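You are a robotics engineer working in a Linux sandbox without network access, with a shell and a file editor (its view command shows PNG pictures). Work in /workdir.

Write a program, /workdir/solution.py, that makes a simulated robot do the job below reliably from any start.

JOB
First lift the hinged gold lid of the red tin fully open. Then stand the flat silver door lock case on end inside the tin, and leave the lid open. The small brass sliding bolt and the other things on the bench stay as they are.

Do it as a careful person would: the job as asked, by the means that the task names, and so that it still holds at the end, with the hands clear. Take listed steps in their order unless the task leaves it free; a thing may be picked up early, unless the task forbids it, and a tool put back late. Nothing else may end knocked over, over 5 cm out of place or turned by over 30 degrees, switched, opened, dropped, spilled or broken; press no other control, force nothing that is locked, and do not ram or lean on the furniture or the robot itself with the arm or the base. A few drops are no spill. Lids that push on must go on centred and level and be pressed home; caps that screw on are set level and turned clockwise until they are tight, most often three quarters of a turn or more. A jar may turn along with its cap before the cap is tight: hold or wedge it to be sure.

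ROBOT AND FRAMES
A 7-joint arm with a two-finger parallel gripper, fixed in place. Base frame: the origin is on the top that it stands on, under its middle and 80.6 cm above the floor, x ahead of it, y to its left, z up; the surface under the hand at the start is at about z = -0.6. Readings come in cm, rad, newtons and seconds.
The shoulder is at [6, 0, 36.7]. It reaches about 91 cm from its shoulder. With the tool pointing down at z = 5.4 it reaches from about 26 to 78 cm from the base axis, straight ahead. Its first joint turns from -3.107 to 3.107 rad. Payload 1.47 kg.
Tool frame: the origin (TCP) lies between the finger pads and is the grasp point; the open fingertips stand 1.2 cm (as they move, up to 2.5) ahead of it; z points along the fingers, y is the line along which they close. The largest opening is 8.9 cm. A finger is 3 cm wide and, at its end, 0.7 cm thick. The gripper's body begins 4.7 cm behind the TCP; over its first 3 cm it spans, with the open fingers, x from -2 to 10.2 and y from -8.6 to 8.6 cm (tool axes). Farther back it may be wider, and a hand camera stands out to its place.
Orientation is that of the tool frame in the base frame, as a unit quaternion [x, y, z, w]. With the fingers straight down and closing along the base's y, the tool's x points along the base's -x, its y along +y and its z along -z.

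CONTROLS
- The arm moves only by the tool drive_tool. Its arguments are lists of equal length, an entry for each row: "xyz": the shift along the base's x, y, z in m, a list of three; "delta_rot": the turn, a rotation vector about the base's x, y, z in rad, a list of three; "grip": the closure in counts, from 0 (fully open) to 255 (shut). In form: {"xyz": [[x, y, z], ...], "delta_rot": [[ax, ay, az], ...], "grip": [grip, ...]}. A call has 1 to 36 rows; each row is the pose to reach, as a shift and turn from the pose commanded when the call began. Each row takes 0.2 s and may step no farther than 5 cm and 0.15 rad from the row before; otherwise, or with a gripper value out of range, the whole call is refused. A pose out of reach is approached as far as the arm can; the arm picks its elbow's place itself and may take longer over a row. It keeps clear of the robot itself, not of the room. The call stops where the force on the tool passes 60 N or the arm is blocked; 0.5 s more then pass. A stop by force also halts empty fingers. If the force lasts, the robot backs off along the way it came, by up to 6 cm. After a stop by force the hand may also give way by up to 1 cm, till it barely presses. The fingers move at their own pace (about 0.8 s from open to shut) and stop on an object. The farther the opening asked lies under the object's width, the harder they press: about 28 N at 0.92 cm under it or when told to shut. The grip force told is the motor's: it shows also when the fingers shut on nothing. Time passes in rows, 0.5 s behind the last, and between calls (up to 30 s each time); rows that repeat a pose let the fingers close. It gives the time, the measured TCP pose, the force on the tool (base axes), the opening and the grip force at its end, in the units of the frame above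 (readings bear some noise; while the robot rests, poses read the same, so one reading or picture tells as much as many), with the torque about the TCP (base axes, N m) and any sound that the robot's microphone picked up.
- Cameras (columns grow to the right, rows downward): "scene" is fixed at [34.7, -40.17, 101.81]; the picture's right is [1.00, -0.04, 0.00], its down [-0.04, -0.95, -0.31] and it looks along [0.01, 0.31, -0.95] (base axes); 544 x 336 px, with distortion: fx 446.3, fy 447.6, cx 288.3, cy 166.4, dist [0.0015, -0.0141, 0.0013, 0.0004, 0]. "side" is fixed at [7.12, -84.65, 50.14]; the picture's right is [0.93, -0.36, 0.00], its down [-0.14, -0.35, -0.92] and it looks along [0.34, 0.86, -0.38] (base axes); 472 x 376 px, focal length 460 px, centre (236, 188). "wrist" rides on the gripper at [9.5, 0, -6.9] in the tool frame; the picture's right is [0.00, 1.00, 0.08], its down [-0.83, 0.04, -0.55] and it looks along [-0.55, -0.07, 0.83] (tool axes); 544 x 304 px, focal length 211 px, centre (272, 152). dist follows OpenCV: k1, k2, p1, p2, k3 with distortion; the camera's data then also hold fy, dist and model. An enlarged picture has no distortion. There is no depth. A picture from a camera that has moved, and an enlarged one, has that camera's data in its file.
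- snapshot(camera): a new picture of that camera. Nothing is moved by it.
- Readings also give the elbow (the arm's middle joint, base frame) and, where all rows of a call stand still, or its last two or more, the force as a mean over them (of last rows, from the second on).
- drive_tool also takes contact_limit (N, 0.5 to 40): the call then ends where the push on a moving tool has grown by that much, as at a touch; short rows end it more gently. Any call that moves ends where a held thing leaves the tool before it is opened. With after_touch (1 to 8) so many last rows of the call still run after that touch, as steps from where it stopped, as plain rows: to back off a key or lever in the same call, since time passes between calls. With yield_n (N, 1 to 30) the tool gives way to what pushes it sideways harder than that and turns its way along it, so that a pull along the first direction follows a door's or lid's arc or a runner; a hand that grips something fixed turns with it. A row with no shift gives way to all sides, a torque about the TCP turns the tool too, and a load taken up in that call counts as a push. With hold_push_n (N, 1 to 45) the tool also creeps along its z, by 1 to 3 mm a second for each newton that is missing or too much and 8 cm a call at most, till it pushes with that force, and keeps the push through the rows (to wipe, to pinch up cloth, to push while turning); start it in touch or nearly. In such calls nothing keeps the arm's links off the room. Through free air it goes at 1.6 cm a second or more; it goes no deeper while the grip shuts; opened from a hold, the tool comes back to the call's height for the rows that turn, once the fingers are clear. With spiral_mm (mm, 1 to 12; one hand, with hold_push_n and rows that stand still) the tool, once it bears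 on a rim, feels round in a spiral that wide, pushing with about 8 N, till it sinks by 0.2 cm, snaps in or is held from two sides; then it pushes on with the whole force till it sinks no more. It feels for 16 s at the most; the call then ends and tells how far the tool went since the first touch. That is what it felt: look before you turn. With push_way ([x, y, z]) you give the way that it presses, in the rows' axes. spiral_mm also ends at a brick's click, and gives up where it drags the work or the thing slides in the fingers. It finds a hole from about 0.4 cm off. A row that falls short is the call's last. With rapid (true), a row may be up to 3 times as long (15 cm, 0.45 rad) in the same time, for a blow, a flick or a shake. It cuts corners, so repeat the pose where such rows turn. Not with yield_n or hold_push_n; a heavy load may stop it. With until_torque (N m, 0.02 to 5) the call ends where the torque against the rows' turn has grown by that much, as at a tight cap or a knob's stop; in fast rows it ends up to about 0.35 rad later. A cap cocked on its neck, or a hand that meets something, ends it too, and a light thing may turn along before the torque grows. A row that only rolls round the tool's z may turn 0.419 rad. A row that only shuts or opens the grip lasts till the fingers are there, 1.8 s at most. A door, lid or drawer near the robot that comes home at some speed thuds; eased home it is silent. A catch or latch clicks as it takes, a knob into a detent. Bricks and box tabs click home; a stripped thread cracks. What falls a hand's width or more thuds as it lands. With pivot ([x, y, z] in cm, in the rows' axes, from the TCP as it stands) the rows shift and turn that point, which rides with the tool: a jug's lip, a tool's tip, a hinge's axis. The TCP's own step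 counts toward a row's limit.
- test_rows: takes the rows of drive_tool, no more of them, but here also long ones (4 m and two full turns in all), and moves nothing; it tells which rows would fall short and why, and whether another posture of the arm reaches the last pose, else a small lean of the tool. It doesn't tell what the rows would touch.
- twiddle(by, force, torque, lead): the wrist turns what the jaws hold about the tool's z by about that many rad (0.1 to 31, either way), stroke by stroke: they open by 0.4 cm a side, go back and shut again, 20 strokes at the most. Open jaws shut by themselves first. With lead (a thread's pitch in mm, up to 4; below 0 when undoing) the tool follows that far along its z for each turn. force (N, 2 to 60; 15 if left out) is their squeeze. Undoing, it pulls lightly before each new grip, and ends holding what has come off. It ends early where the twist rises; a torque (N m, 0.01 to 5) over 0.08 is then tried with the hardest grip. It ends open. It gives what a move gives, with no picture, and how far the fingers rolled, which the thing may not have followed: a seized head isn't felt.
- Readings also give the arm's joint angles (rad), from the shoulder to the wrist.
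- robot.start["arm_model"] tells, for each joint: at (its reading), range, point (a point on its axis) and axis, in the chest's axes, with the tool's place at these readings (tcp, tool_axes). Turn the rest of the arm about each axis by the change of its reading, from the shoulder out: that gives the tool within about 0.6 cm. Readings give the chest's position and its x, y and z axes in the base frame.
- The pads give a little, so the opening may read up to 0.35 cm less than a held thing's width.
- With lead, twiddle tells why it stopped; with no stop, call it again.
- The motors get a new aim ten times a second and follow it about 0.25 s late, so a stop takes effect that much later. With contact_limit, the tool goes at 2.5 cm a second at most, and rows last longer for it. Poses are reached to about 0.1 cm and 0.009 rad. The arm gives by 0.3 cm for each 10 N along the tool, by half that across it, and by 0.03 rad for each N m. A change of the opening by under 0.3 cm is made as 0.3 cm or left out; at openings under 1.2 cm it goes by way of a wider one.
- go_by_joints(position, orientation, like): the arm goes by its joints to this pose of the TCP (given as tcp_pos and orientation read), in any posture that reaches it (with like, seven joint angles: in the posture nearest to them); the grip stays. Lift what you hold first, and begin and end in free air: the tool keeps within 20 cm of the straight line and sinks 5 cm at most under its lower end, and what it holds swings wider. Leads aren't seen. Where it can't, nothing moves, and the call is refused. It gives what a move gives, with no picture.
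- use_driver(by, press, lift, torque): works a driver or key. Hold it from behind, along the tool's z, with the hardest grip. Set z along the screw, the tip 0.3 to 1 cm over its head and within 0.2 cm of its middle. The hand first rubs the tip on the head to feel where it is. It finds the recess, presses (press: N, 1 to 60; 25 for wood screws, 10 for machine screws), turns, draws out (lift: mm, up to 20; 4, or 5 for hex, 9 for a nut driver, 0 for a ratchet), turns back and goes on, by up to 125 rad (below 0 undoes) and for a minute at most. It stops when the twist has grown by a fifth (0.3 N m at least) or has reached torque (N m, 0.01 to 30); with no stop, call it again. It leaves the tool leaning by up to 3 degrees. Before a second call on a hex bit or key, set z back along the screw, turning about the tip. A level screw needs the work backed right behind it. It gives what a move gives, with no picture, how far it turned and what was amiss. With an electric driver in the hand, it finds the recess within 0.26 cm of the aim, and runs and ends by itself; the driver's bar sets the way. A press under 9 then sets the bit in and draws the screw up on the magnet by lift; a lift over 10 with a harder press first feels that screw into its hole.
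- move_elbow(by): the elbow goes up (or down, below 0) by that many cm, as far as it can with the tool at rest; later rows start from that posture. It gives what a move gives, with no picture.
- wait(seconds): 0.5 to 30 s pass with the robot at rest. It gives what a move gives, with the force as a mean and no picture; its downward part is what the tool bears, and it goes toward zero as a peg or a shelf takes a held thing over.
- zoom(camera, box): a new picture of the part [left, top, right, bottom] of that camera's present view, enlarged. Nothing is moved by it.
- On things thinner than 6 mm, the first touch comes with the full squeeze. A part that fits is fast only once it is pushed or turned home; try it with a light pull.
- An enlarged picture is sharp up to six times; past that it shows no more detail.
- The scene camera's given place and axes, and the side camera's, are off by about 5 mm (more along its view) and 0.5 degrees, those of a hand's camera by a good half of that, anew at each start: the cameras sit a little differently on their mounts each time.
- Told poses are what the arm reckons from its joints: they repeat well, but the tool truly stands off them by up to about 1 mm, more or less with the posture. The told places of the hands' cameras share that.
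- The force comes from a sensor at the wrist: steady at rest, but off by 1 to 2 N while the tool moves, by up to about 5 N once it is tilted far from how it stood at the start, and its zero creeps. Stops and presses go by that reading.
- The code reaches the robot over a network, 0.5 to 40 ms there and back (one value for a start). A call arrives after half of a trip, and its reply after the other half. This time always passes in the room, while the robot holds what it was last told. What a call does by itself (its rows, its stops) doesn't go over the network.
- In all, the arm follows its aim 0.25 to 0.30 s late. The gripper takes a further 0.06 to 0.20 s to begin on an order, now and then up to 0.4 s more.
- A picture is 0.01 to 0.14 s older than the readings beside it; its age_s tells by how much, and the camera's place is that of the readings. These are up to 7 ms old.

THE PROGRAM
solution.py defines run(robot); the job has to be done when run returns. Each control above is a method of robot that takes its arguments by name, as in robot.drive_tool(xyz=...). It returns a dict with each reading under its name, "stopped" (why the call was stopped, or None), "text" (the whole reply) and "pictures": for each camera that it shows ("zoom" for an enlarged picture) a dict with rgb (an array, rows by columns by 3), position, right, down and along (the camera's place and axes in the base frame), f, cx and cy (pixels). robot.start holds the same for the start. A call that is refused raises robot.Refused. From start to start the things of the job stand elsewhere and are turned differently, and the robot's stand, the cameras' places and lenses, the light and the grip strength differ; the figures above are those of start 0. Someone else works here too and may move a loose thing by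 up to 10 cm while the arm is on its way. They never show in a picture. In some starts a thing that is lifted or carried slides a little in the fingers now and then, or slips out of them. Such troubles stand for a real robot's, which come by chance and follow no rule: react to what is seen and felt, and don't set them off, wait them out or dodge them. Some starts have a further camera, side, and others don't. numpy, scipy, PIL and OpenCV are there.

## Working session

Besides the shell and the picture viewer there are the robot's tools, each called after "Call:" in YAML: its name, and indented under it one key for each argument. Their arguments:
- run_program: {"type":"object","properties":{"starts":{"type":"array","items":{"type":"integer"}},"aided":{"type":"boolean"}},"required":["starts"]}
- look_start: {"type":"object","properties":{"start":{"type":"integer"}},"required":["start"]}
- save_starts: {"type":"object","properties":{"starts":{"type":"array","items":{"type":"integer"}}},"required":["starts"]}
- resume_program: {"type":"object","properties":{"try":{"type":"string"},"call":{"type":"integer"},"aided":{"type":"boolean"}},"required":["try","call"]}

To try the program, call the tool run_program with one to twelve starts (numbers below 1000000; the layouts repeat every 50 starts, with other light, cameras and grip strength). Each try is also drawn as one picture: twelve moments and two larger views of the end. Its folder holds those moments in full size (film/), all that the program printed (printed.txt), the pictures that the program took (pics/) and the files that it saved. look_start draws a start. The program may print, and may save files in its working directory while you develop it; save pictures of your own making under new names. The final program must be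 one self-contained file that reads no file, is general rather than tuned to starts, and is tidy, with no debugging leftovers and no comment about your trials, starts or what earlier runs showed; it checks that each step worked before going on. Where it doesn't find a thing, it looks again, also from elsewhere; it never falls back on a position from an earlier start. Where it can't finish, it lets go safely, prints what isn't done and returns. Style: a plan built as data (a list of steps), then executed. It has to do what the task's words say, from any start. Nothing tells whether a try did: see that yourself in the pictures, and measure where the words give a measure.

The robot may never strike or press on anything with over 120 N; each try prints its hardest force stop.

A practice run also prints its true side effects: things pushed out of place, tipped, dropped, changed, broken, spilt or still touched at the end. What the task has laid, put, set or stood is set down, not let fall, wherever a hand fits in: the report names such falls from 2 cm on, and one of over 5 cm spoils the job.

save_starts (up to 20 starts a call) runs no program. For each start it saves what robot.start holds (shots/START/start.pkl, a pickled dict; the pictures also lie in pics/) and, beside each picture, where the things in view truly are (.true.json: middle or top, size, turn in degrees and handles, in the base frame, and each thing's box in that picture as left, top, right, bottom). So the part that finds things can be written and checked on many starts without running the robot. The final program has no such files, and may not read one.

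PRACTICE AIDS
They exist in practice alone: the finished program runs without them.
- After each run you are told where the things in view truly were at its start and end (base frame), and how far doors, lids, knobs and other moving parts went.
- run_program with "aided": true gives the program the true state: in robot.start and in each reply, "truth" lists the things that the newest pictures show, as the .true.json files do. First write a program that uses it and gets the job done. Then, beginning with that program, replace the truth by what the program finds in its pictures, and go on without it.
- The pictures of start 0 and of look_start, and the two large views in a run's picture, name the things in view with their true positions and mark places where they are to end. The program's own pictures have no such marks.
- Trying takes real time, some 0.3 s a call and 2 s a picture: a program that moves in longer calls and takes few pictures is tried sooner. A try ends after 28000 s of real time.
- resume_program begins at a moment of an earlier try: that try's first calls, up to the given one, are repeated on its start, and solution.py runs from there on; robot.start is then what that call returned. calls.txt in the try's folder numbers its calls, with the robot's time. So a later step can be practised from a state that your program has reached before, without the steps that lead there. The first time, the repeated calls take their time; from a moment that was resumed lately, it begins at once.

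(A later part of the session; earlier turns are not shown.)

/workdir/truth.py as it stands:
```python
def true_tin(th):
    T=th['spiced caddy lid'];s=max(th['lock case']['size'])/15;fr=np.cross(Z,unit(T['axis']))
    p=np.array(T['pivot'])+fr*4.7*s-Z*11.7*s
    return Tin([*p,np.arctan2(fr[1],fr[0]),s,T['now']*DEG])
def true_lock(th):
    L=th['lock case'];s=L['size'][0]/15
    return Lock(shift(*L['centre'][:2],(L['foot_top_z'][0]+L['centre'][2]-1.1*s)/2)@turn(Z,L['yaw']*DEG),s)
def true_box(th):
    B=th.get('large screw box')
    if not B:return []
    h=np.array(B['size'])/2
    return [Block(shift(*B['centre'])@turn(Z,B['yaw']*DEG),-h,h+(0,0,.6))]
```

Call:
run_program:
  starts: [246,346,396,231,212,227,320,328]
  aided: true

```text
start 246: the program ran to its end; ended at 307 s after 195 calls; force stops 0; side effects: none; picture: runs/046_start246/film.png
truly, at the start (base frame, cm): spiced caddy lid middle [28.2, -45.3, 11.6], turned to 14.8 degrees (shut 0.0, open 105.0); lock case middle [43.9, -48.4, 0.4], turned -54.0 degrees; inside of the spiced caddy top [28.1, -45.3, -0.4], turned -95.0 degrees; spiced tea caddy middle [28.1, -45.3, 4.7], turned -95.0 degrees; bolt knob middle [34.4, -36.9, 0.6], slid to -0.0 (shut 0.0, open 2.9); blue clamp jaw middle [25.4, -27.0, 0.4], slid to -3.64 (shut -3.6, open 11.4); digital caliper middle [12.7, -32.5, -0.1], turned -96.0 degrees; barrel bolt middle [34.7, -37.3, 0.3], turned -49.0 degrees; caliper jaw middle [14.6, -26.5, 0.1], slid to -0.0 (shut 0.0, open 11.0); sliding clamp middle [24.2, -28.6, 0.4], turned -93.0 degrees; gauge fence middle [32.8, -22.3, 1.6], slid to 0.0 (shut 0.0, open 8.6); grinding disc middle [52.7, -40.5, 9.0], turned -31.0 degrees; pencil gauge middle [33.0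, -19.1, 1.5], turned -93.0 degrees
truly, at the end (base frame, cm): spiced caddy lid middle [34.0, -45.0, 14.4], turned to 105.0 degrees (shut 0.0, open 105.0); lock case middle [27.8, -44.8, 5.9], turned -94.0 degrees; inside of the spiced caddy top [28.2, -44.6, -0.4], turned -94.0 degrees; lock latch middle [28.2, -42.8, 9.0], slid to -0.0 (shut 0.0, open 1.0); spiced tea caddy middle [28.2, -44.6, 4.7], turned -94.0 degrees; digital caliper middle [12.7, -32.5, -0.1], turned -96.0 degrees; caliper jaw middle [14.6, -26.5, 0.1], slid to -0.0 (shut 0.0, open 11.0); blue clamp jaw middle [25.4, -27.0, 0.4], slid to -3.64 (shut -3.6, open 11.4); bolt knob middle [34.4, -36.9, 0.6], slid to -0.0 (shut 0.0, open 2.9); barrel bolt middle [34.7, -37.3, 0.3], turned -49.0 degrees; sliding clamp middle [24.2, -28.6, 0.4], turned -93.0 degrees; gauge fence middle [32.8, -22.3, 1.6], slid to 0.0 (shut 0.0, open 8.6); door spindle middle [39.1, -53.1, -0.2], turned -62.0 degrees; pencil gauge middle [33.0, -19.1, 1.5], turned -93.0 degrees; door spindle middle [38.1, -57.6, -0.2], turned -26.0 degrees; strap hinge leaf middle [40.5, -21.7, -0.4], turned to -0.0 degrees (shut 0.0, open 175.0)
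truly, parts that move: spiced caddy lid turns from 0 (shut) to 105 (open) degrees: 14.8 at the start, 14.6 to 105 on the way, 105 at the end; bolt knob slides from 0 (shut) to 29 (open) mm: -0 at the start, -0 to -0 on the way, -0 at the end; blue clamp jaw slides from -36 (shut) to 114 (open) mm: -36.4 at the start, -36.4 to -36.4 on the way, -36.4 at the end; caliper jaw slides from 0 (shut) to 110 (open) mm: -0 at the start, -0 to -0 on the way, -0 at the end; gauge fence slides from 0 (shut) to 86 (open) mm: 0 at the start, 0 to 0 on the way, 0 at the end; strap hinge leaf turns from 0 (shut) to 175 (open) degrees: -0 at the start, -0 to -0 on the way, -0 at the end; steel butt hinge leaf turns from 0 (shut) to 175 (open) degrees: -0 at the start, -0 to -0 on the way, -0 at the end; red clamp jaw slides from -36 (shut) to 114 (open) mm: -36.4 at the start, -36.4 to -36.4 on the way, -36.4 at the end
Could not pick up the lock case: there is no room for the hand
Done: the lid is open and the lock case stands in the tin.

start 346: the program ran to its end; ended at 558 s after 337 calls; force stops 0; side effects: none; picture: runs/046_start346/film.png
truly, at the start (base frame, cm): spiced caddy lid middle [28.2, -45.3, 11.6], turned to 14.8 degrees (shut 0.0, open 105.0); lock case middle [43.9, -48.4, 0.4], turned -54.0 degrees; inside of the spiced caddy top [28.1, -45.3, -0.4], turned -95.0 degrees
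truly, at the end (base frame, cm): spiced caddy lid middle [33.7, -45.8, 14.4], turned to 105.0 degrees (shut 0.0, open 105.0); lock case middle [45.9, -50.7, 0.4], turned -53.0 degrees; inside of the spiced caddy top [28.0, -45.4, -0.4], turned -93.0 degrees; grinding disc middle [52.7, -40.5, 9.0], turned -31.0 degrees; bolt knob middle [34.4, -36.9, 0.6], slid to -0.0 (shut 0.0, open 2.9); spiced tea caddy middle [28.0, -45.4, 4.7], turned -93.0 degrees; barrel bolt middle [34.7, -37.3, 0.3], turned -49.0 degrees; large screw box middle [53.7, -42.5, 4.1], turned -53.0 degrees; door spindle middle [40.1, -52.6, -0.2], turned -53.0 degrees; gauge fence middle [32.8, -22.3, 1.6], slid to 0.0 (shut 0.0, open 8.6); lock latch middle [49.5, -51.0, 0.2], slid to -0.0 (shut 0.0, open 1.0); blue clamp jaw middle [25.4, -27.0, 0.4], slid to -3.64 (shut -3.6, open 11.4); strap hinge leaf middle [40.5, -21.7, -0.4], turned to -0.0 degrees (shut 0.0, open 175.0); door spindle middle [38.3, -57.2, -0.2], turned -22.0 degrees; pencil gauge middle [33.0, -19.1, 1.5], turned -93.0 degrees; sliding clamp middle [24.2, -28.6, 0.4], turned -93.0 degrees
truly, parts that move: spiced caddy lid turns from 0 (shut) to 105 (open) degrees: 14.8 at the start, 14.8 to 105 on the way, 105 at the end; blue clamp jaw slides from -36 (shut) to 114 (open) mm: -36.4 at the start, -36.4 to -36.4 on the way, -36.4 at the end; bolt knob slides from 0 (shut) to 29 (open) mm: -0 at the start, -0 to -0 on the way, -0 at the end; gauge fence slides from 0 (shut) to 86 (open) mm: 0 at the start, 0 to 0 on the way, 0 at the end; strap hinge leaf turns from 0 (shut) to 175 (open) degrees: -0 at the start, -0 to -0 on the way, -0 at the end; steel butt hinge leaf turns from 0 (shut) to 175 (open) degrees: -0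 at the start, -0 to -0 on the way, -0 at the end; bevel tongue turns from 0 (shut) to 90 (open) degrees: 0 at the start, 0 to 0 on the way, 0 at the end; red clamp jaw slides from -36 (shut) to 114 (open) mm: -36.4 at the start, -36.4 to -36.4 on the way, -36.4 at the end
Could not pick up the lock case: there is no room for the hand
Could not make room beside the lock case: the lock case is not where it was
Could not pick up the lock case: there is no room for the hand
Could not pick up the lock case: there is no room for the hand
Could not pick up the lock case: there is no room for the hand
Could not pick up the lock case: there is no room for the hand
Could not pick up the lock case: there is no room for the hand
Could not pick up the lock case: there is no room for the hand
Could not pick up the lock case: there is no room for the hand
Could not pick up the lock case: there is no room for the hand
Not done: make room beside the lock case; pick up the lock case; stand the lock case in the tin

start 396: the program ran to its end; ended at 629 s after 447 calls; force stops 0; side effects: none; picture: runs/046_start396/film.png
truly, at the start (base frame, cm): spiced caddy lid middle [28.2, -45.3, 11.6], turned to 14.8 degrees (shut 0.0, open 105.0); lock case middle [43.9, -48.4, 0.4], turned -54.0 degrees; gauge fence middle [32.8, -22.3, 1.6], slid to 0.0 (shut 0.0, open 8.6); grinding disc middle [52.7, -40.5, 9.0], turned -31.0 degrees; pencil gauge middle [33.0, -19.1, 1.5], turned -93.0 degrees; blue clamp jaw middle [25.4, -27.0, 0.4], slid to -3.64 (shut -3.6, open 11.4); sliding clamp middle [24.2, -28.6, 0.4], turned -93.0 degrees; bolt knob middle [34.4, -36.9, 0.6], slid to -0.0 (shut 0.0, open 2.9); strap hinge leaf middle [40.5, -21.7, -0.4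], turned to -0.0 degrees (shut 0.0, open 175.0); spiced tea caddy middle [28.1, -45.3, 4.7], turned -95.0 degrees; barrel bolt middle [34.7, -37.3, 0.3], turned -49.0 degrees
truly, at the end (base frame, cm): spiced caddy lid middle [33.8, -45.7, 14.4], turned to 105.0 degrees (shut 0.0, open 105.0); lock case middle [28.2, -46.5, 6.7], turned -87.0 degrees; inside of the spiced caddy top [28.1, -45.1, -0.4], turned -96.0 degrees; lock latch middle [28.3, -43.8, 9.1], slid to -0.0 (shut 0.0, open 1.0); spiced tea caddy middle [28.1, -45.1, 4.7], turned -96.0 degrees; bolt knob middle [34.4, -36.9, 0.6], slid to -0.0 (shut 0.0, open 2.9); barrel bolt middle [34.7, -37.3, 0.3], turned -49.0 degrees; blue clamp jaw middle [25.4, -27.0, 0.4], slid to -3.64 (shut -3.6, open 11.4); digital caliper middle [12.7, -32.5, -0.1], turned -96.0 degrees; gauge fence middle [32.8, -22.3, 1.6], slid to 0.0 (shut 0.0, open 8.6); sliding clamp middle [24.2, -28.6, 0.4], turned -93.0 degrees; caliper jaw middle [14.6, -26.5, 0.1], slid to -0.0 (shut 0.0, open 11.0); grinding disc middle [52.7, -40.5, 9.0], turned -31.0 degrees; door spindle middle [39.1, -53.4, -0.2], turned -62.0 degrees; pencil gauge middle [33.0, -19.1, 1.5], turned -93.0 degrees; door spindle middle [37.9, -57.8, -0.2], turned -28.0 degrees
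truly, parts that move: spiced caddy lid turns from 0 (shut) to 105 (open) degrees: 14.8 at the start, 14.8 to 105 on the way, 105 at the end; gauge fence slides from 0 (shut) to 86 (open) mm: 0 at the start, 0 to 0 on the way, 0 at the end; blue clamp jaw slides from -36 (shut) to 114 (open) mm: -36.4 at the start, -36.4 to -36.4 on the way, -36.4 at the end; bolt knob slides from 0 (shut) to 29 (open) mm: -0 at the start, -0 to -0 on the way, -0 at the end; strap hinge leaf turns from 0 (shut) to 175 (open) degrees: -0 at the start, -0 to -0 on the way, -0 at the end; steel butt hinge leaf turns from 0 (shut) to 175 (open) degrees: -0 at the start, -0 to -0 on the way, -0 at the end; bevel tongue turns from 0 (shut) to 90 (open) degrees: 0 at the start, 0 to 0 on the way, 0 at the end; red clamp jaw slides from -36 (shut) to 114 (open) mm: -36.4 at the start, -36.4 to -36.4 on the way, -36.4 at the end
Could not pick up the lock case: there is no room for the hand
Could not pick up the lock case: the lock case does not sit in the fingers as it should
Could not pick up the lock case: the hand came down on something
Could not pick up the lock case: the lock case is not where it was
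Could not pick up the lock case: the hand came down on something
Could not pick up the lock case: the lock case does not sit in the fingers as it should
Done: the lid is open and the lock case stands in the tin.

start 231: the program ran to its end; ended at 337 s after 227 calls; force stops 0; side effects: none; picture: runs/046_start231/film.png
truly, at the start (base frame, cm): spiced caddy lid middle [62.2, 3.4, 11.2], turned to 5.8 degrees (shut 0.0, open 105.0); lock case middle [76.0, 39.3, 0.1], turned 29.0 degrees
truly, at the end (base frame, cm): spiced caddy lid middle [62.4, 9.5, 15.0], turned to 105.0 degrees (shut 0.0, open 105.0); lock case middle [62.1, 3.4, 6.0], turned -1.0 degrees; inside of the spiced caddy top [62.4, 3.4, -0.8], turned 0.0 degrees; lock latch middle [65.4, 3.6, 4.2], slid to 0.19 (shut 0.0, open 1.1); spiced tea caddy middle [62.4, 3.4, 4.7], turned 0.0 degrees; digital caliper middle [56.4, 11.7, -0.4], turned -6.0 degrees; caliper jaw middle [50.5, 13.6, -0.2], slid to -0.0 (shut 0.0, open 11.0); blue clamp jaw middle [54.0, 22.4, 0.0], slid to -3.32 (shut -3.3, open 10.4); sliding clamp middle [55.4, 21.2, 0.0], turned -6.0 degrees; bolt knob middle [66.1, 25.9, 0.4], slid to -0.0 (shut 0.0, open 3.2); barrel bolt middle [66.6, 25.7, 0.0], turned -18.0 degrees; gauge fence middle [49.5, 30.1, 1.2], slid to 0.0 (shut 0.0, open 8.4); top leg of the rule middle [31.5, 13.4, 0.2], turned to 0.0 degrees (shut 0.0, open 180.0); third leg of the rule middle [31.5, 13.4, -0.1], turned to 0.0 degrees (shut 0.0, open 180.0); second leg of the rule middle [31.5, 13.4, -0.5], turned to 0.0 degrees (shut 0.0, open 180.0); folding rule middle [31.5, 13.4, -0.8], turned -6.0 degrees
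truly, parts that move: spiced caddy lid turns from 0 (shut) to 105 (open) degrees: 5.8 at the start, 5.7 to 105 on the way, 105 at the end; caliper jaw slides from 0 (shut) to 110 (open) mm: -0 at the start, -0 to -0 on the way, -0 at the end; blue clamp jaw slides from -33 (shut) to 104 (open) mm: -33.2 at the start, -33.2 to -33.2 on the way, -33.2 at the end; top leg of the rule turns from 0 (shut) to 180 (open) degrees: 0 at the start, 0 to 0 on the way, 0 at the end; third leg of the rule turns from 0 (shut) to 180 (open) degrees: 0 at the start, 0 to 0 on the way, 0 at the end; bolt knob slides from 0 (shut) to 32 (open) mm: -0 at the start, -0 to -0 on the way, -0 at the end; second leg of the rule turns from 0 (shut) to 180 (open) degrees: 0 at the start, 0 to 0 on the way, 0 at the end; gauge fence slides from 0 (shut) to 84 (open) mm: 0 at the start, 0 to 0 on the way, 0 at the end
Could not pick up the lock case: the hand came down on something
Done: the lid is open and the lock case stands in the tin.

start 212: the program ran to its end; ended at 237 s after 156 calls; force stops 0; side effects: none; picture: runs/046_start212/film.png
truly, at the start (base frame, cm): spiced caddy lid middle [20.3, -51.6, 13.2], turned to 16.5 degrees (shut 0.0, open 105.0); lock case middle [44.6, -52.9, 0.6], turned -55.0 degrees; grinding disc middle [51.2, -38.7, 9.2], turned -22.0 degrees; gauge fence middle [34.8, -25.5, 1.5], slid to 0.0 (shut 0.0, open 7.9); bolt knob middle [35.8, -40.8, 0.8], slid to -0.0 (shut 0.0, open 3.1); blue clamp jaw middle [29.0, -28.4, 0.4], slid to -3.45 (shut -3.5, open 10.8); barrel bolt middle [35.7, -41.4, 0.4], turned -100.0 degrees; pencil gauge middle [35.8, -22.7, 1.4], turned -109.0 degrees; sliding clamp middle [27.7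, -29.8, 0.4], turned -97.0 degrees; large screw box middle [52.5, -40.6, 4.2], turned -44.0 degrees; spiced tea caddy middle [20.4, -51.8, 5.4], turned 16.0 degrees; strap hinge leaf middle [40.6, -25.2, -0.4], turned to -0.0 degrees (shut 0.0, open 175.0); caliper jaw middle [16.7, -29.1, 0.2], slid to -0.0 (shut 0.0, open 11.0); digital caliper middle [15.2, -35.2, -0.1], turned -92.0 degrees; strap hinge middle [40.8, -17.8, -0.4], turned -92.0 degrees
truly, at the end (base frame, cm): spiced caddy lid middle [18.6, -45.5, 16.2], turned to 105.0 degrees (shut 0.0, open 105.0); lock case middle [20.1, -53.2, 7.5], turned 97.0 degrees; inside of the spiced caddy top [20.2, -51.7, -0.4], turned 15.0 degrees; spiced tea caddy middle [20.2, -51.7, 5.4], turned 15.0 degrees; digital caliper middle [15.2, -35.2, -0.1], turned -92.0 degrees; bolt knob middle [35.8, -40.8, 0.8], slid to -0.0 (shut 0.0, open 3.1); barrel bolt middle [35.7, -41.4, 0.4], turned -100.0 degrees; caliper jaw middle [16.7, -29.1, 0.2], slid to -0.0 (shut 0.0, open 11.0); door spindle middle [40.6, -56.7, -0.1], turned -49.0 degrees; door spindle middle [39.7, -63.2, -0.1], turned -3.0 degrees; blue clamp jaw middle [29.0, -28.4, 0.4], slid to -3.45 (shut -3.5, open 10.8); sliding clamp middle [27.7, -29.8, 0.4], turned -97.0 degrees; grinding disc middle [51.2, -38.7, 9.2], turned -22.0 degrees; gauge fence middle [34.8, -25.5, 1.5], slid to 0.0 (shut 0.0, open 7.9)
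truly, parts that move: spiced caddy lid turns from 0 (shut) to 105 (open) degrees: 16.5 at the start, 16.4 to 105 on the way, 105 at the end; gauge fence slides from 0 (shut) to 79 (open) mm: 0 at the start, 0 to 0 on the way, 0 at the end; bolt knob slides from 0 (shut) to 31 (open) mm: -0 at the start, -0 to -0 on the way, -0 at the end; blue clamp jaw slides from -35 (shut) to 108 (open) mm: -34.5 at the start, -34.5 to -34.5 on the way, -34.5 at the end; strap hinge leaf turns from 0 (shut) to 175 (open) degrees: -0 at the start, -0 to -0 on the way, -0 at the end; caliper jaw slides from 0 (shut) to 110 (open) mm: -0 at the start, -0 to -0 on the way, -0 at the end; steel butt hinge leaf turns from 0 (shut) to 175 (open) degrees: -0 at the start, -0 to -0 on the way, -0 at the end; bevel tongue turns from 0 (shut) to 90 (open) degrees: 0 at the start, 0 to 0 on the way, 0 at the end
Done: the lid is open and the lock case stands in the tin.

start 227: the program ran to its end; ended at 240 s after 156 calls; force stops 0; side effects: none; picture: runs/046_start227/film.png
truly, at the start (base frame, cm): spiced caddy lid middle [74.5, -41.6, 13.2], turned to 17.7 degrees (shut 0.0, open 105.0); lock case middle [84.0, -19.5, 0.2], turned -7.0 degrees
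truly, at the end (base frame, cm): spiced caddy lid middle [78.6, -36.2, 16.2], turned to 104.7 degrees (shut 0.0, open 105.0); lock case middle [73.9, -40.4, 6.5], turned -130.0 degrees; lock latch middle [71.8, -43.3, 4.6], slid to 0.2 (shut 0.0, open 1.2); spiced tea caddy middle [74.4, -41.2, 5.1], turned -40.0 degrees; bolt knob middle [67.1, -22.3, 0.4], slid to -0.0 (shut 0.0, open 3.1); barrel bolt middle [67.6, -22.6, 0.0], turned -36.0 degrees; door spindle middle [84.2, -24.8, -0.6], turned -5.0 degrees; door spindle middle [87.6, -28.6, -0.6], turned 24.0 degrees; blue clamp jaw middle [55.5, -18.0, 0.1], slid to -3.62 (shut -3.6, open 11.4); digital caliper middle [49.3, -29.2, -0.4], turned -41.0 degrees; caliper jaw middle [45.5, -24.2, -0.2], slid to -0.0 (shut 0.0, open 11.0); grinding disc middle [79.5, -5.8, 7.7], turned 15.0 degrees; sliding clamp middle [55.8, -20.0, 0.1], turned -46.0 degrees; large screw box middle [81.6, -6.5, 3.2], turned -7.0 degrees; gauge fence middle [55.8, -6.7, 1.2], slid to 0.0 (shut 0.0, open 8.4)
truly, parts that move: spiced caddy lid turns from 0 (shut) to 105 (open) degrees: 17.7 at the start, 17.2 to 105 on the way, 104.7 at the end; caliper jaw slides from 0 (shut) to 110 (open) mm: -0 at the start, -0 to -0 on the way, -0 at the end; top leg of the rule turns from 0 (shut) to 180 (open) degrees: 0 at the start, 0 to 0 on the way, 0 at the end; third leg of the rule turns from 0 (shut) to 180 (open) degrees: 0 at the start, 0 to 0 on the way, 0 at the end; second leg of the rule turns from 0 (shut) to 180 (open) degrees: 0 at the start, 0 to 0 on the way, 0 at the end; red clamp jaw slides from -36 (shut) to 114 (open) mm: -36.2 at the start, -36.2 to -36.2 on the way, -36.2 at the end; bevel tongue turns from 0 (shut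) to 90 (open) degrees: 0 at the start, 0 to 0 on the way, 0 at the end; gauge fence slides from 0 (shut) to 84 (open) mm: 0 at the start, 0 to 0 on the way, 0 at the end
Done: the lid is open and the lock case stands in the tin.

start 320: the program ran to its end; ended at 348 s after 232 calls; force stops 0; side effects: none; picture: runs/046_start320/film.png
truly, at the start (base frame, cm): spiced caddy lid middle [39.6, -48.2, 13.6], turned to 20.5 degrees (shut 0.0, open 105.0); lock case middle [68.3, -7.6, 0.9], turned -15.0 degrees; inside of the spiced caddy top [39.9, -48.1, 0.0], turned 121.0 degrees; gauge fence middle [41.3, 2.5, 1.8], slid to 0.0 (shut 0.0, open 7.7); pencil gauge middle [39.3, 4.6, 1.7], turned -47.0 degrees; grinding disc middle [61.2, 6.8, 9.2], turned 20.0 degrees
truly, at the end (base frame, cm): spiced caddy lid middle [34.3, -51.2, 16.2], turned to 105.0 degrees (shut 0.0, open 105.0); lock case middle [40.7, -49.4, 7.8], turned 112.0 degrees; inside of the spiced caddy top [39.8, -48.1, 0.0], turned 120.0 degrees; lock latch middle [39.0, -46.9, 5.2], slid to -0.0 (shut 0.0, open 1.1); spiced tea caddy middle [39.8, -48.1, 5.6], turned 120.0 degrees; digital caliper middle [30.7, -21.0, 0.3], turned -88.0 degrees
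truly, parts that move: spiced caddy lid turns from 0 (shut) to 105 (open) degrees: 20.5 at the start, 19.9 to 105 on the way, 105 at the end; gauge fence slides from 0 (shut) to 77 (open) mm: 0 at the start, 0 to 0 on the way, 0 at the end; blue clamp jaw slides from -36 (shut) to 114 (open) mm: -36.4 at the start, -36.4 to -36.4 on the way, -36.4 at the end; caliper jaw slides from 0 (shut) to 110 (open) mm: -0 at the start, -0 to -0 on the way, -0 at the end; bolt knob slides from 0 (shut) to 28 (open) mm: -0 at the start, -0 to -0 on the way, -0 at the end; lock latch slides from 0 (shut) to 11 (open) mm: -0 at the start, -0 to -0 on the way, -0 at the end; strap hinge leaf turns from 0 (shut) to 175 (open) degrees: -0 at the start, -0 to -0 on the way, -0 at the end
Could not pick up the lock case: the lock case is not where it was
Could not pick up the lock case: the lock case does not sit in the fingers as it should
Done: the lid is open and the lock case stands in the tin.

start 328: the program ran to its end; ended at 237 s after 157 calls; force stops 0; side effects: none; picture: runs/046_start328/film.png
truly, at the start (base frame, cm): spiced caddy lid middle [52.3, -14.9, 11.1], turned to -0.0 degrees (shut 0.0, open 105.0); lock case middle [63.5, -3.2, 0.6], turned -15.0 degrees; inside of the spiced caddy top [52.2, -14.8, -0.3], turned 18.0 degrees; spiced tea caddy middle [52.2, -14.8, 5.1], turned 18.0 degrees; bolt knob middle [48.7, 3.8, 0.8], slid to -0.0 (shut 0.0, open 2.9); blue clamp jaw middle [38.5, -1.6, 0.5], slid to -3.32 (shut -3.3, open 10.4); barrel bolt middle [49.2, 3.7, 0.4], turned -11.0 degrees; gauge fence middle [38.4, 9.2, 1.6], slid to 0.0 (shut 0.0, open 8.0); sliding clamp middle [38.5, -3.4, 0.5], turned -54.0 degrees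; grinding disc middle [66.5, 13.9, 8.4], turned -33.0 degrees; pencil gauge middle [36.5, 11.6, 1.6], turned -52.0 degrees; door spindle middle [63.6, -9.1, -0.1], turned -11.0 degrees; lock latch middle [66.7, -1.1, 0.4], slid to -0.0 (shut 0.0, open 1.1); digital caliper middle [26.1, -11.4, 0.1], turned -52.0 degrees; large screw box middle [67.3, 11.8, 3.8], turned -55.0 degrees; door spindle middle [65.6, -12.8, -0.1], turned 8.0 degrees
truly, at the end (base frame, cm): spiced caddy lid middle [50.4, -8.7, 15.2], turned to 103.7 degrees (shut 0.0, open 105.0); lock case middle [50.8, -14.9, 7.2], turned -55.0 degrees; inside of the spiced caddy top [52.2, -14.3, -0.3], turned 18.0 degrees; lock latch middle [53.4, -13.8, 4.7], slid to -0.0 (shut 0.0, open 1.1); spiced tea caddy middle [52.2, -14.3, 5.1], turned 18.0 degrees; door spindle middle [63.6, -9.1, -0.1], turned -11.0 degrees; blue clamp jaw middle [38.5, -1.6, 0.5], slid to -3.32 (shut -3.3, open 10.4); door spindle middle [65.6, -12.8, -0.1], turned 8.0 degrees; bolt knob middle [48.7, 3.8, 0.8], slid to -0.0 (shut 0.0, open 2.9); barrel bolt middle [49.2, 3.7, 0.4], turned -11.0 degrees; sliding clamp middle [38.5, -3.4, 0.5], turned -54.0 degrees; digital caliper middle [26.1, -11.4, 0.1], turned -52.0 degrees; gauge fence middle [38.4, 9.2, 1.6], slid to 0.0 (shut 0.0, open 8.0); caliper jaw middle [23.4, -5.8, 0.3], slid to -0.0 (shut 0.0, open 11.0); grinding disc middle [66.5, 13.9, 8.4], turned -33.0 degrees; pencil gauge middle [36.5, 11.6, 1.6], turned -52.0 degrees
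truly, parts that move: spiced caddy lid turns from 0 (shut) to 105 (open) degrees: -0 at the start, -0 to 104.3 on the way, 103.7 at the end; bolt knob slides from 0 (shut) to 29 (open) mm: -0 at the start, -0 to -0 on the way, -0 at the end; blue clamp jaw slides from -33 (shut) to 104 (open) mm: -33.2 at the start, -33.2 to -33.2 on the way, -33.2 at the end; gauge fence slides from 0 (shut) to 80 (open) mm: 0 at the start, 0 to 0 on the way, 0 at the end; lock latch slides from 0 (shut) to 11 (open) mm: -0 at the start, -0 to -0 on the way, -0 at the end; caliper jaw slides from 0 (shut) to 110 (open) mm: -0 at the start, -0 to -0 on the way, -0 at the end; strap hinge leaf turns from 0 (shut) to 175 (open) degrees: -0 at the start, -0 to -0 on the way, -0 at the end; steel butt hinge leaf turns from 0 (shut) to 175 (open) degrees: -0 at the start, -0 to -0 on the way, -0 at the end
Done: the lid is open and the lock case stands in the tin.
```

```bash
cd /workdir && ls && wc -l src/* && cat brief.sh mk.sh
```

```text
base.py
brief.sh
cams.py
data.py
dev_aided.py
dev_collect.py
dev_force.py
dev_force2.py
dev_log.py
e1.py
e2.py
e3.py
e4.py
e40.py
e41.py
e42.py
e43.py
e44.py
e45.py
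e46.py
e47.py
e5.py
e6.py
ed.py
final_v1.py
h1.py
last.sh
m.png
mk.sh
mont.py
nopicka.pkl
nopickb.pkl
off1.py
off10.py
off11.py
off2.py
off3.py
off4.py
off5.py
off6.py
off7.py
off8.py
off9.py
pics
replay.py
res.py
runs
seq.png
seq1.png
seq2.png
seq_sol.py
shots
solution.py
sq.py
src
src_v1
src_v2
src_v3
src_v4
src_v5
src_v6
src_v6b
start0
summ.py
t.py
t1.py
t10.py
t11.py
t2.py
t3.py
t4.py
t46.py
t46b.py
t46c.py
t46d.py
t5.py
t6.py
t7.py
t8.py
t9.py
truth.py
util.py
v46.png
x1.py
  119 src/a_geometry.py
  307 src/b_arm.py
  172 src/c_view.py
  182 src/d_things.py
  153 src/e_find.py
  297 src/f_plans.py
  449 src/g_job.py
 1679 total
#!/bin/sh
# brief.sh RUN : dev log from the first pick on, shortened
sed -n '/^pick_lock/,$p' runs/$1/dev.txt | grep -v Carton | sed -e 's/ s-\?0\.[0-9]*$//' -e 's/  */ /g' -e 's/\[ /[/g' -e 's/drive_tool in //' -e 's/\(Tin [0-9.\/]*\) .*/\1/' | tr '\n' ';' | sed 's/;\([a-z>]\)/\n\1/g' | cut -c1-${2:-900}; echo
#!/bin/sh
# mk.sh [final]
if [ "$1" = final ]; then cat src/[a-g]_*.py > solution.py; else cat src/[a-g]_*.py truth.py dev_log.py > solution.py; fi
python -c "import solution"
```

```bash
cd /workdir && ./brief.sh 046_start346 | head -120
```

```text
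pick_lock #85 133s
>> Could not pick up the lock case: there is no room for the hand
make_room #86 136s; drag c26.2 open 2.1 [0.5 0.32 -0.81] -0.59 [0. 0. 4.]; [17] Lock 0.08/24 [0.2 0.25 -0.03 -0. 0. 0. ] err [-1.77 2.34 0.2 ]
>> Could not make room beside the lock case: the lock case is not where it was
find_lock #99 177s; [18] Lock 0.52/67 [45.85 -50.6 -0.57 5.37 0.93] err [-0.05 0.1 0.05]; [19] Lock 0.44/115 [45.88 -50.65 -0.56 5.37 0.92] err [-0.02 0.05 0.05]
pick_lock #112 196s
>> Could not pick up the lock case: there is no room for the hand
make_room #113 199s; drag c30.6 open 0.0 [-0.06 0.34 -0.94] 0.0 [0. 0. 4.]; gap 0.0; [20] Lock 0.42/28 [-0.01 -0.07 -0.03 -0. 0. 0. ] err [-0.08 0.01 0.02]; stop#124 row 26: TOUCH [42.91, -47.67, 3.64] [0.2, -0.3, 0.0] [0.03, 0.03, 0.02]; stop#125 row 3: TOUCH [42.93, -47.69, 3.64] [0.3, -0.2, 0.0] [0.03, 0.05, 0.02]; left 0.58; gap 0.0; [21] Lock 0.19/7 [0.01 -0.03 0. 0. -0. 0. ] err [-0.03 0.02 0.06]; gap 0.0
find_lock #131 252s; [22] Lock 0.52/66 [45.8 -50.67 -0.55 5.37 0.92] err [-0.1 0.03 0.06]; [23] Lock 0.46/113 [45.8 -50.68 -0.55 5.38 0.92] err [-0.1 0.02 0.06]
pick_lock #144 272s
>> Could not pick up the lock case: there is no room for the hand
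make_room #145 274s; drag c30.6 open 0.0 [-0.06 0.34 -0.94] 0.0 [0. 0. 4.]; gap 0.0; [24] Lock 0.42/27 [0.05 0.04 -0.01 0. -0. -0.01] err [-0.04 0.01 0.06]; stop#156 row 27: TOUCH [42.9, -47.75, 3.67] [0.1, 0.4, 0.6] [-0.08, 0.04, 0.03]; stop#157 row 3: TOUCH [42.89, -47.71, 3.66] [0.0, 0.5, 0.3] [-0.09, 0.02, 0.02]; left 0.58; gap 0.0; [25] Lock 0.20/8 [0.03 0.07 0. -0. -0. -0. ] err [-0.03 0.05 0.07]; gap 0.0
find_lock #163 324s; [26] Lock 0.52/66 [45.77 -50.71 -0.56 5.37 0.93] err [-0.13 -0.01 0.06]; [27] Lock 0.45/115 [45.78 -50.69 -0.52 5.37 0.93] err [-0.12 0.01 0.1 ]
pick_lock #176 344s
>> Could not pick up the lock case: there is no room for the hand
make_room #177 347s; drag c31.0 open 0.0 [-0.06 0.34 -0.94] 0.0 [0. 0. 4.]; gap 0.0; [28] Lock 0.41/27 [0.07 0.05 -0.01 0. -0. 0. ] err [-0.04 -0.01 0.09]; stop#188 row 26: TOUCH [42.91, -47.72, 3.67] [0.1, 0.4, 0.2] [-0.07, 0.02, 0.02]; stop#189 row 4: TOUCH [42.85, -47.63, 3.66] [-0.3, 0.4, 2.0] [-0.03, 0.0, 0.01]; left 0.54; gap 0.0; [29] Lock 0.19/8 [0.06 0.03 0.01 0. 0. -0. ] err [-0.06 -0.01 0.11]; gap 0.0
find_lock #195 391s; [30] Lock 0.54/66 [45.78 -50.69 -0.56 5.38 0.92] err [-0.12 0.01 0.05]; [31] Lock 0.46/112 [45.79 -50.69 -0.51 5.37 0.92] err [-0.11 0.01 0.1 ]
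pick_lock #208 411s
>> Could not pick up the lock case: there is no room for the hand
make_room #209 414s; drag c30.6 open 0.0 [-0.06 0.34 -0.94] 0.0 [0. 0. 4.]; gap 0.0; [32] Lock 0.44/28 [0.01 0.07 -0.03 -0. 0. -0. ] err [-0.05 0.03 0.07]; stop#220 row 27: TOUCH [42.89, -47.74, 3.67] [-0.2, 0.5, 0.3] [-0.1, -0.03, 0.01]; stop#221 row 3: TOUCH [42.89, -47.76, 3.67] [-0.2, 0.5, 0.5] [-0.1, -0.02, 0.01]; left 0.56; gap 0.0; [33] Lock 0.19/8 [-0. 0.05 0. -0. 0. -0.01] err [-0.07 0.04 0.1 ]; gap 0.0
find_lock #227 464s; [34] Lock 0.52/65 [45.78 -50.71 -0.54 5.37 0.92] err [-0.12 -0.01 0.07]; [35] Lock 0.45/112 [45.8 -50.71 -0.51 5.37 0.92] err [-0.1 -0.01 0.1 ]
pick_lock #240 485s
>> Could not pick up the lock case: there is no room for the hand
make_room #241 488s; drag c30.6 open 0.0 [-0.06 0.34 -0.94] 0.0 [0. 0. 4.]; gap 0.0; [36] Lock 0.47/28 [-0.04 0.04 -0.03 0. -0. 0. ] err [-0.1 0.04 0.07]; stop#252 row 27: TOUCH [42.87, -47.73, 3.67] [-0.3, 0.3, 2.9] [-0.04, 0.03, 0.01]; stop#253 row 3: TOUCH [42.88, -47.74, 3.67] [0.0, 0.1, 0.2] [-0.03, 0.0, 0.01]; left 0.56; gap 0.0; [37] Lock 0.20/7 [-0.02 0.04 -0.01 -0. 0. -0. ] err [-0.08 0.03 0.09]; gap 0.0
find_lock #259 536s; [38] Lock 0.51/66 [45.77 -50.71 -0.58 5.37 0.92] err [-0.13 -0.01 0.03]; [39] Lock 0.45/112 [45.78 -50.71 -0.55 5.37 0.92] err [-0.12 -0.01 0.06]
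pick_lock #272 556s
>> Could not pick up the lock case: there is no room for the hand
make_room #273 558s; drag c30.6 open 0.0 [-0.06 0.34 -0.94] 0.0 [0. 0. 4.]; gap 0.0; [40] Lock 0.43/28 [0.02 0.02 -0.04 0. 0. -0. ] err [-0.09 -0.02 0.02]; stop#284 row 26: TOUCH [42.91, -47.61, 3.64] [0.3, 0.3, -0.1] [-0.05, 0.05, 0.03]; stop#285 row 4: TOUCH [42.93, -47.77, 3.64] [-0.4, 0.4, 1.4] [-0.1, -0.02, 0.0]; left 0.58; gap 0.0; [41] Lock 0.20/7 [0.01 0.06 -0. -0. -0. -0. ] err [-0.07 0.02 0.06]; gap 0.0
find_lock #291 605s; [42] Lock 0.51/66 [45.77 -50.71 -0.57 5.37 0.93] err [-0.13 -0.01 0.05]; [43] Lock 0.45/114 [45.78 -50.71 -0.56 5.37 0.93] err [-0.12 -0.01 0.06]
pick_lock #304 625s
>> Could not pick up the lock case: there is no room for the hand
make_room #305 628s; drag c30.6 open 0.0 [-0.06 0.34 -0.94] 0.0 [0. 0. 4.]; gap 0.0; [44] Lock 0.42/27 [0.08 0.03 0.01 0. 0. -0. ] err [-0.05 -0.06 0.07]; stop#316 row 26: TOUCH [42.86, -47.72, 3.67] [-0.3, -0.1, -0.5] [0.03, -0.04, -0.01]; stop#317 row 3: TOUCH [42.87, -47.66, 3.66] [0.0, 0.1, -0.4] [-0.01, 0.0, 0.01]; left 0.59; gap 0.0; [45] Lock 0.19/8 [0.05 0.04 0. 0. 0. -0. ] err [-0.06 -0.02 0.06]; gap 0.0
find_lock #323 676s; [46] Lock 0.50/66 [45.8 -50.72 -0.56 5.38 0.93] err [-0.1 -0.02 0.06]; [47] Lock 0.45/114 [45.79 -50.71 -0.54 5.38 0.93] err [-0.11 -0.01 0.09]
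pick_lock #336 697s
>> Could not pick up the lock case: there is no room for the hand
>> Not done: make room beside the lock case; pick up the lock case; stand the lock case in the tin
end #337 699s;
```

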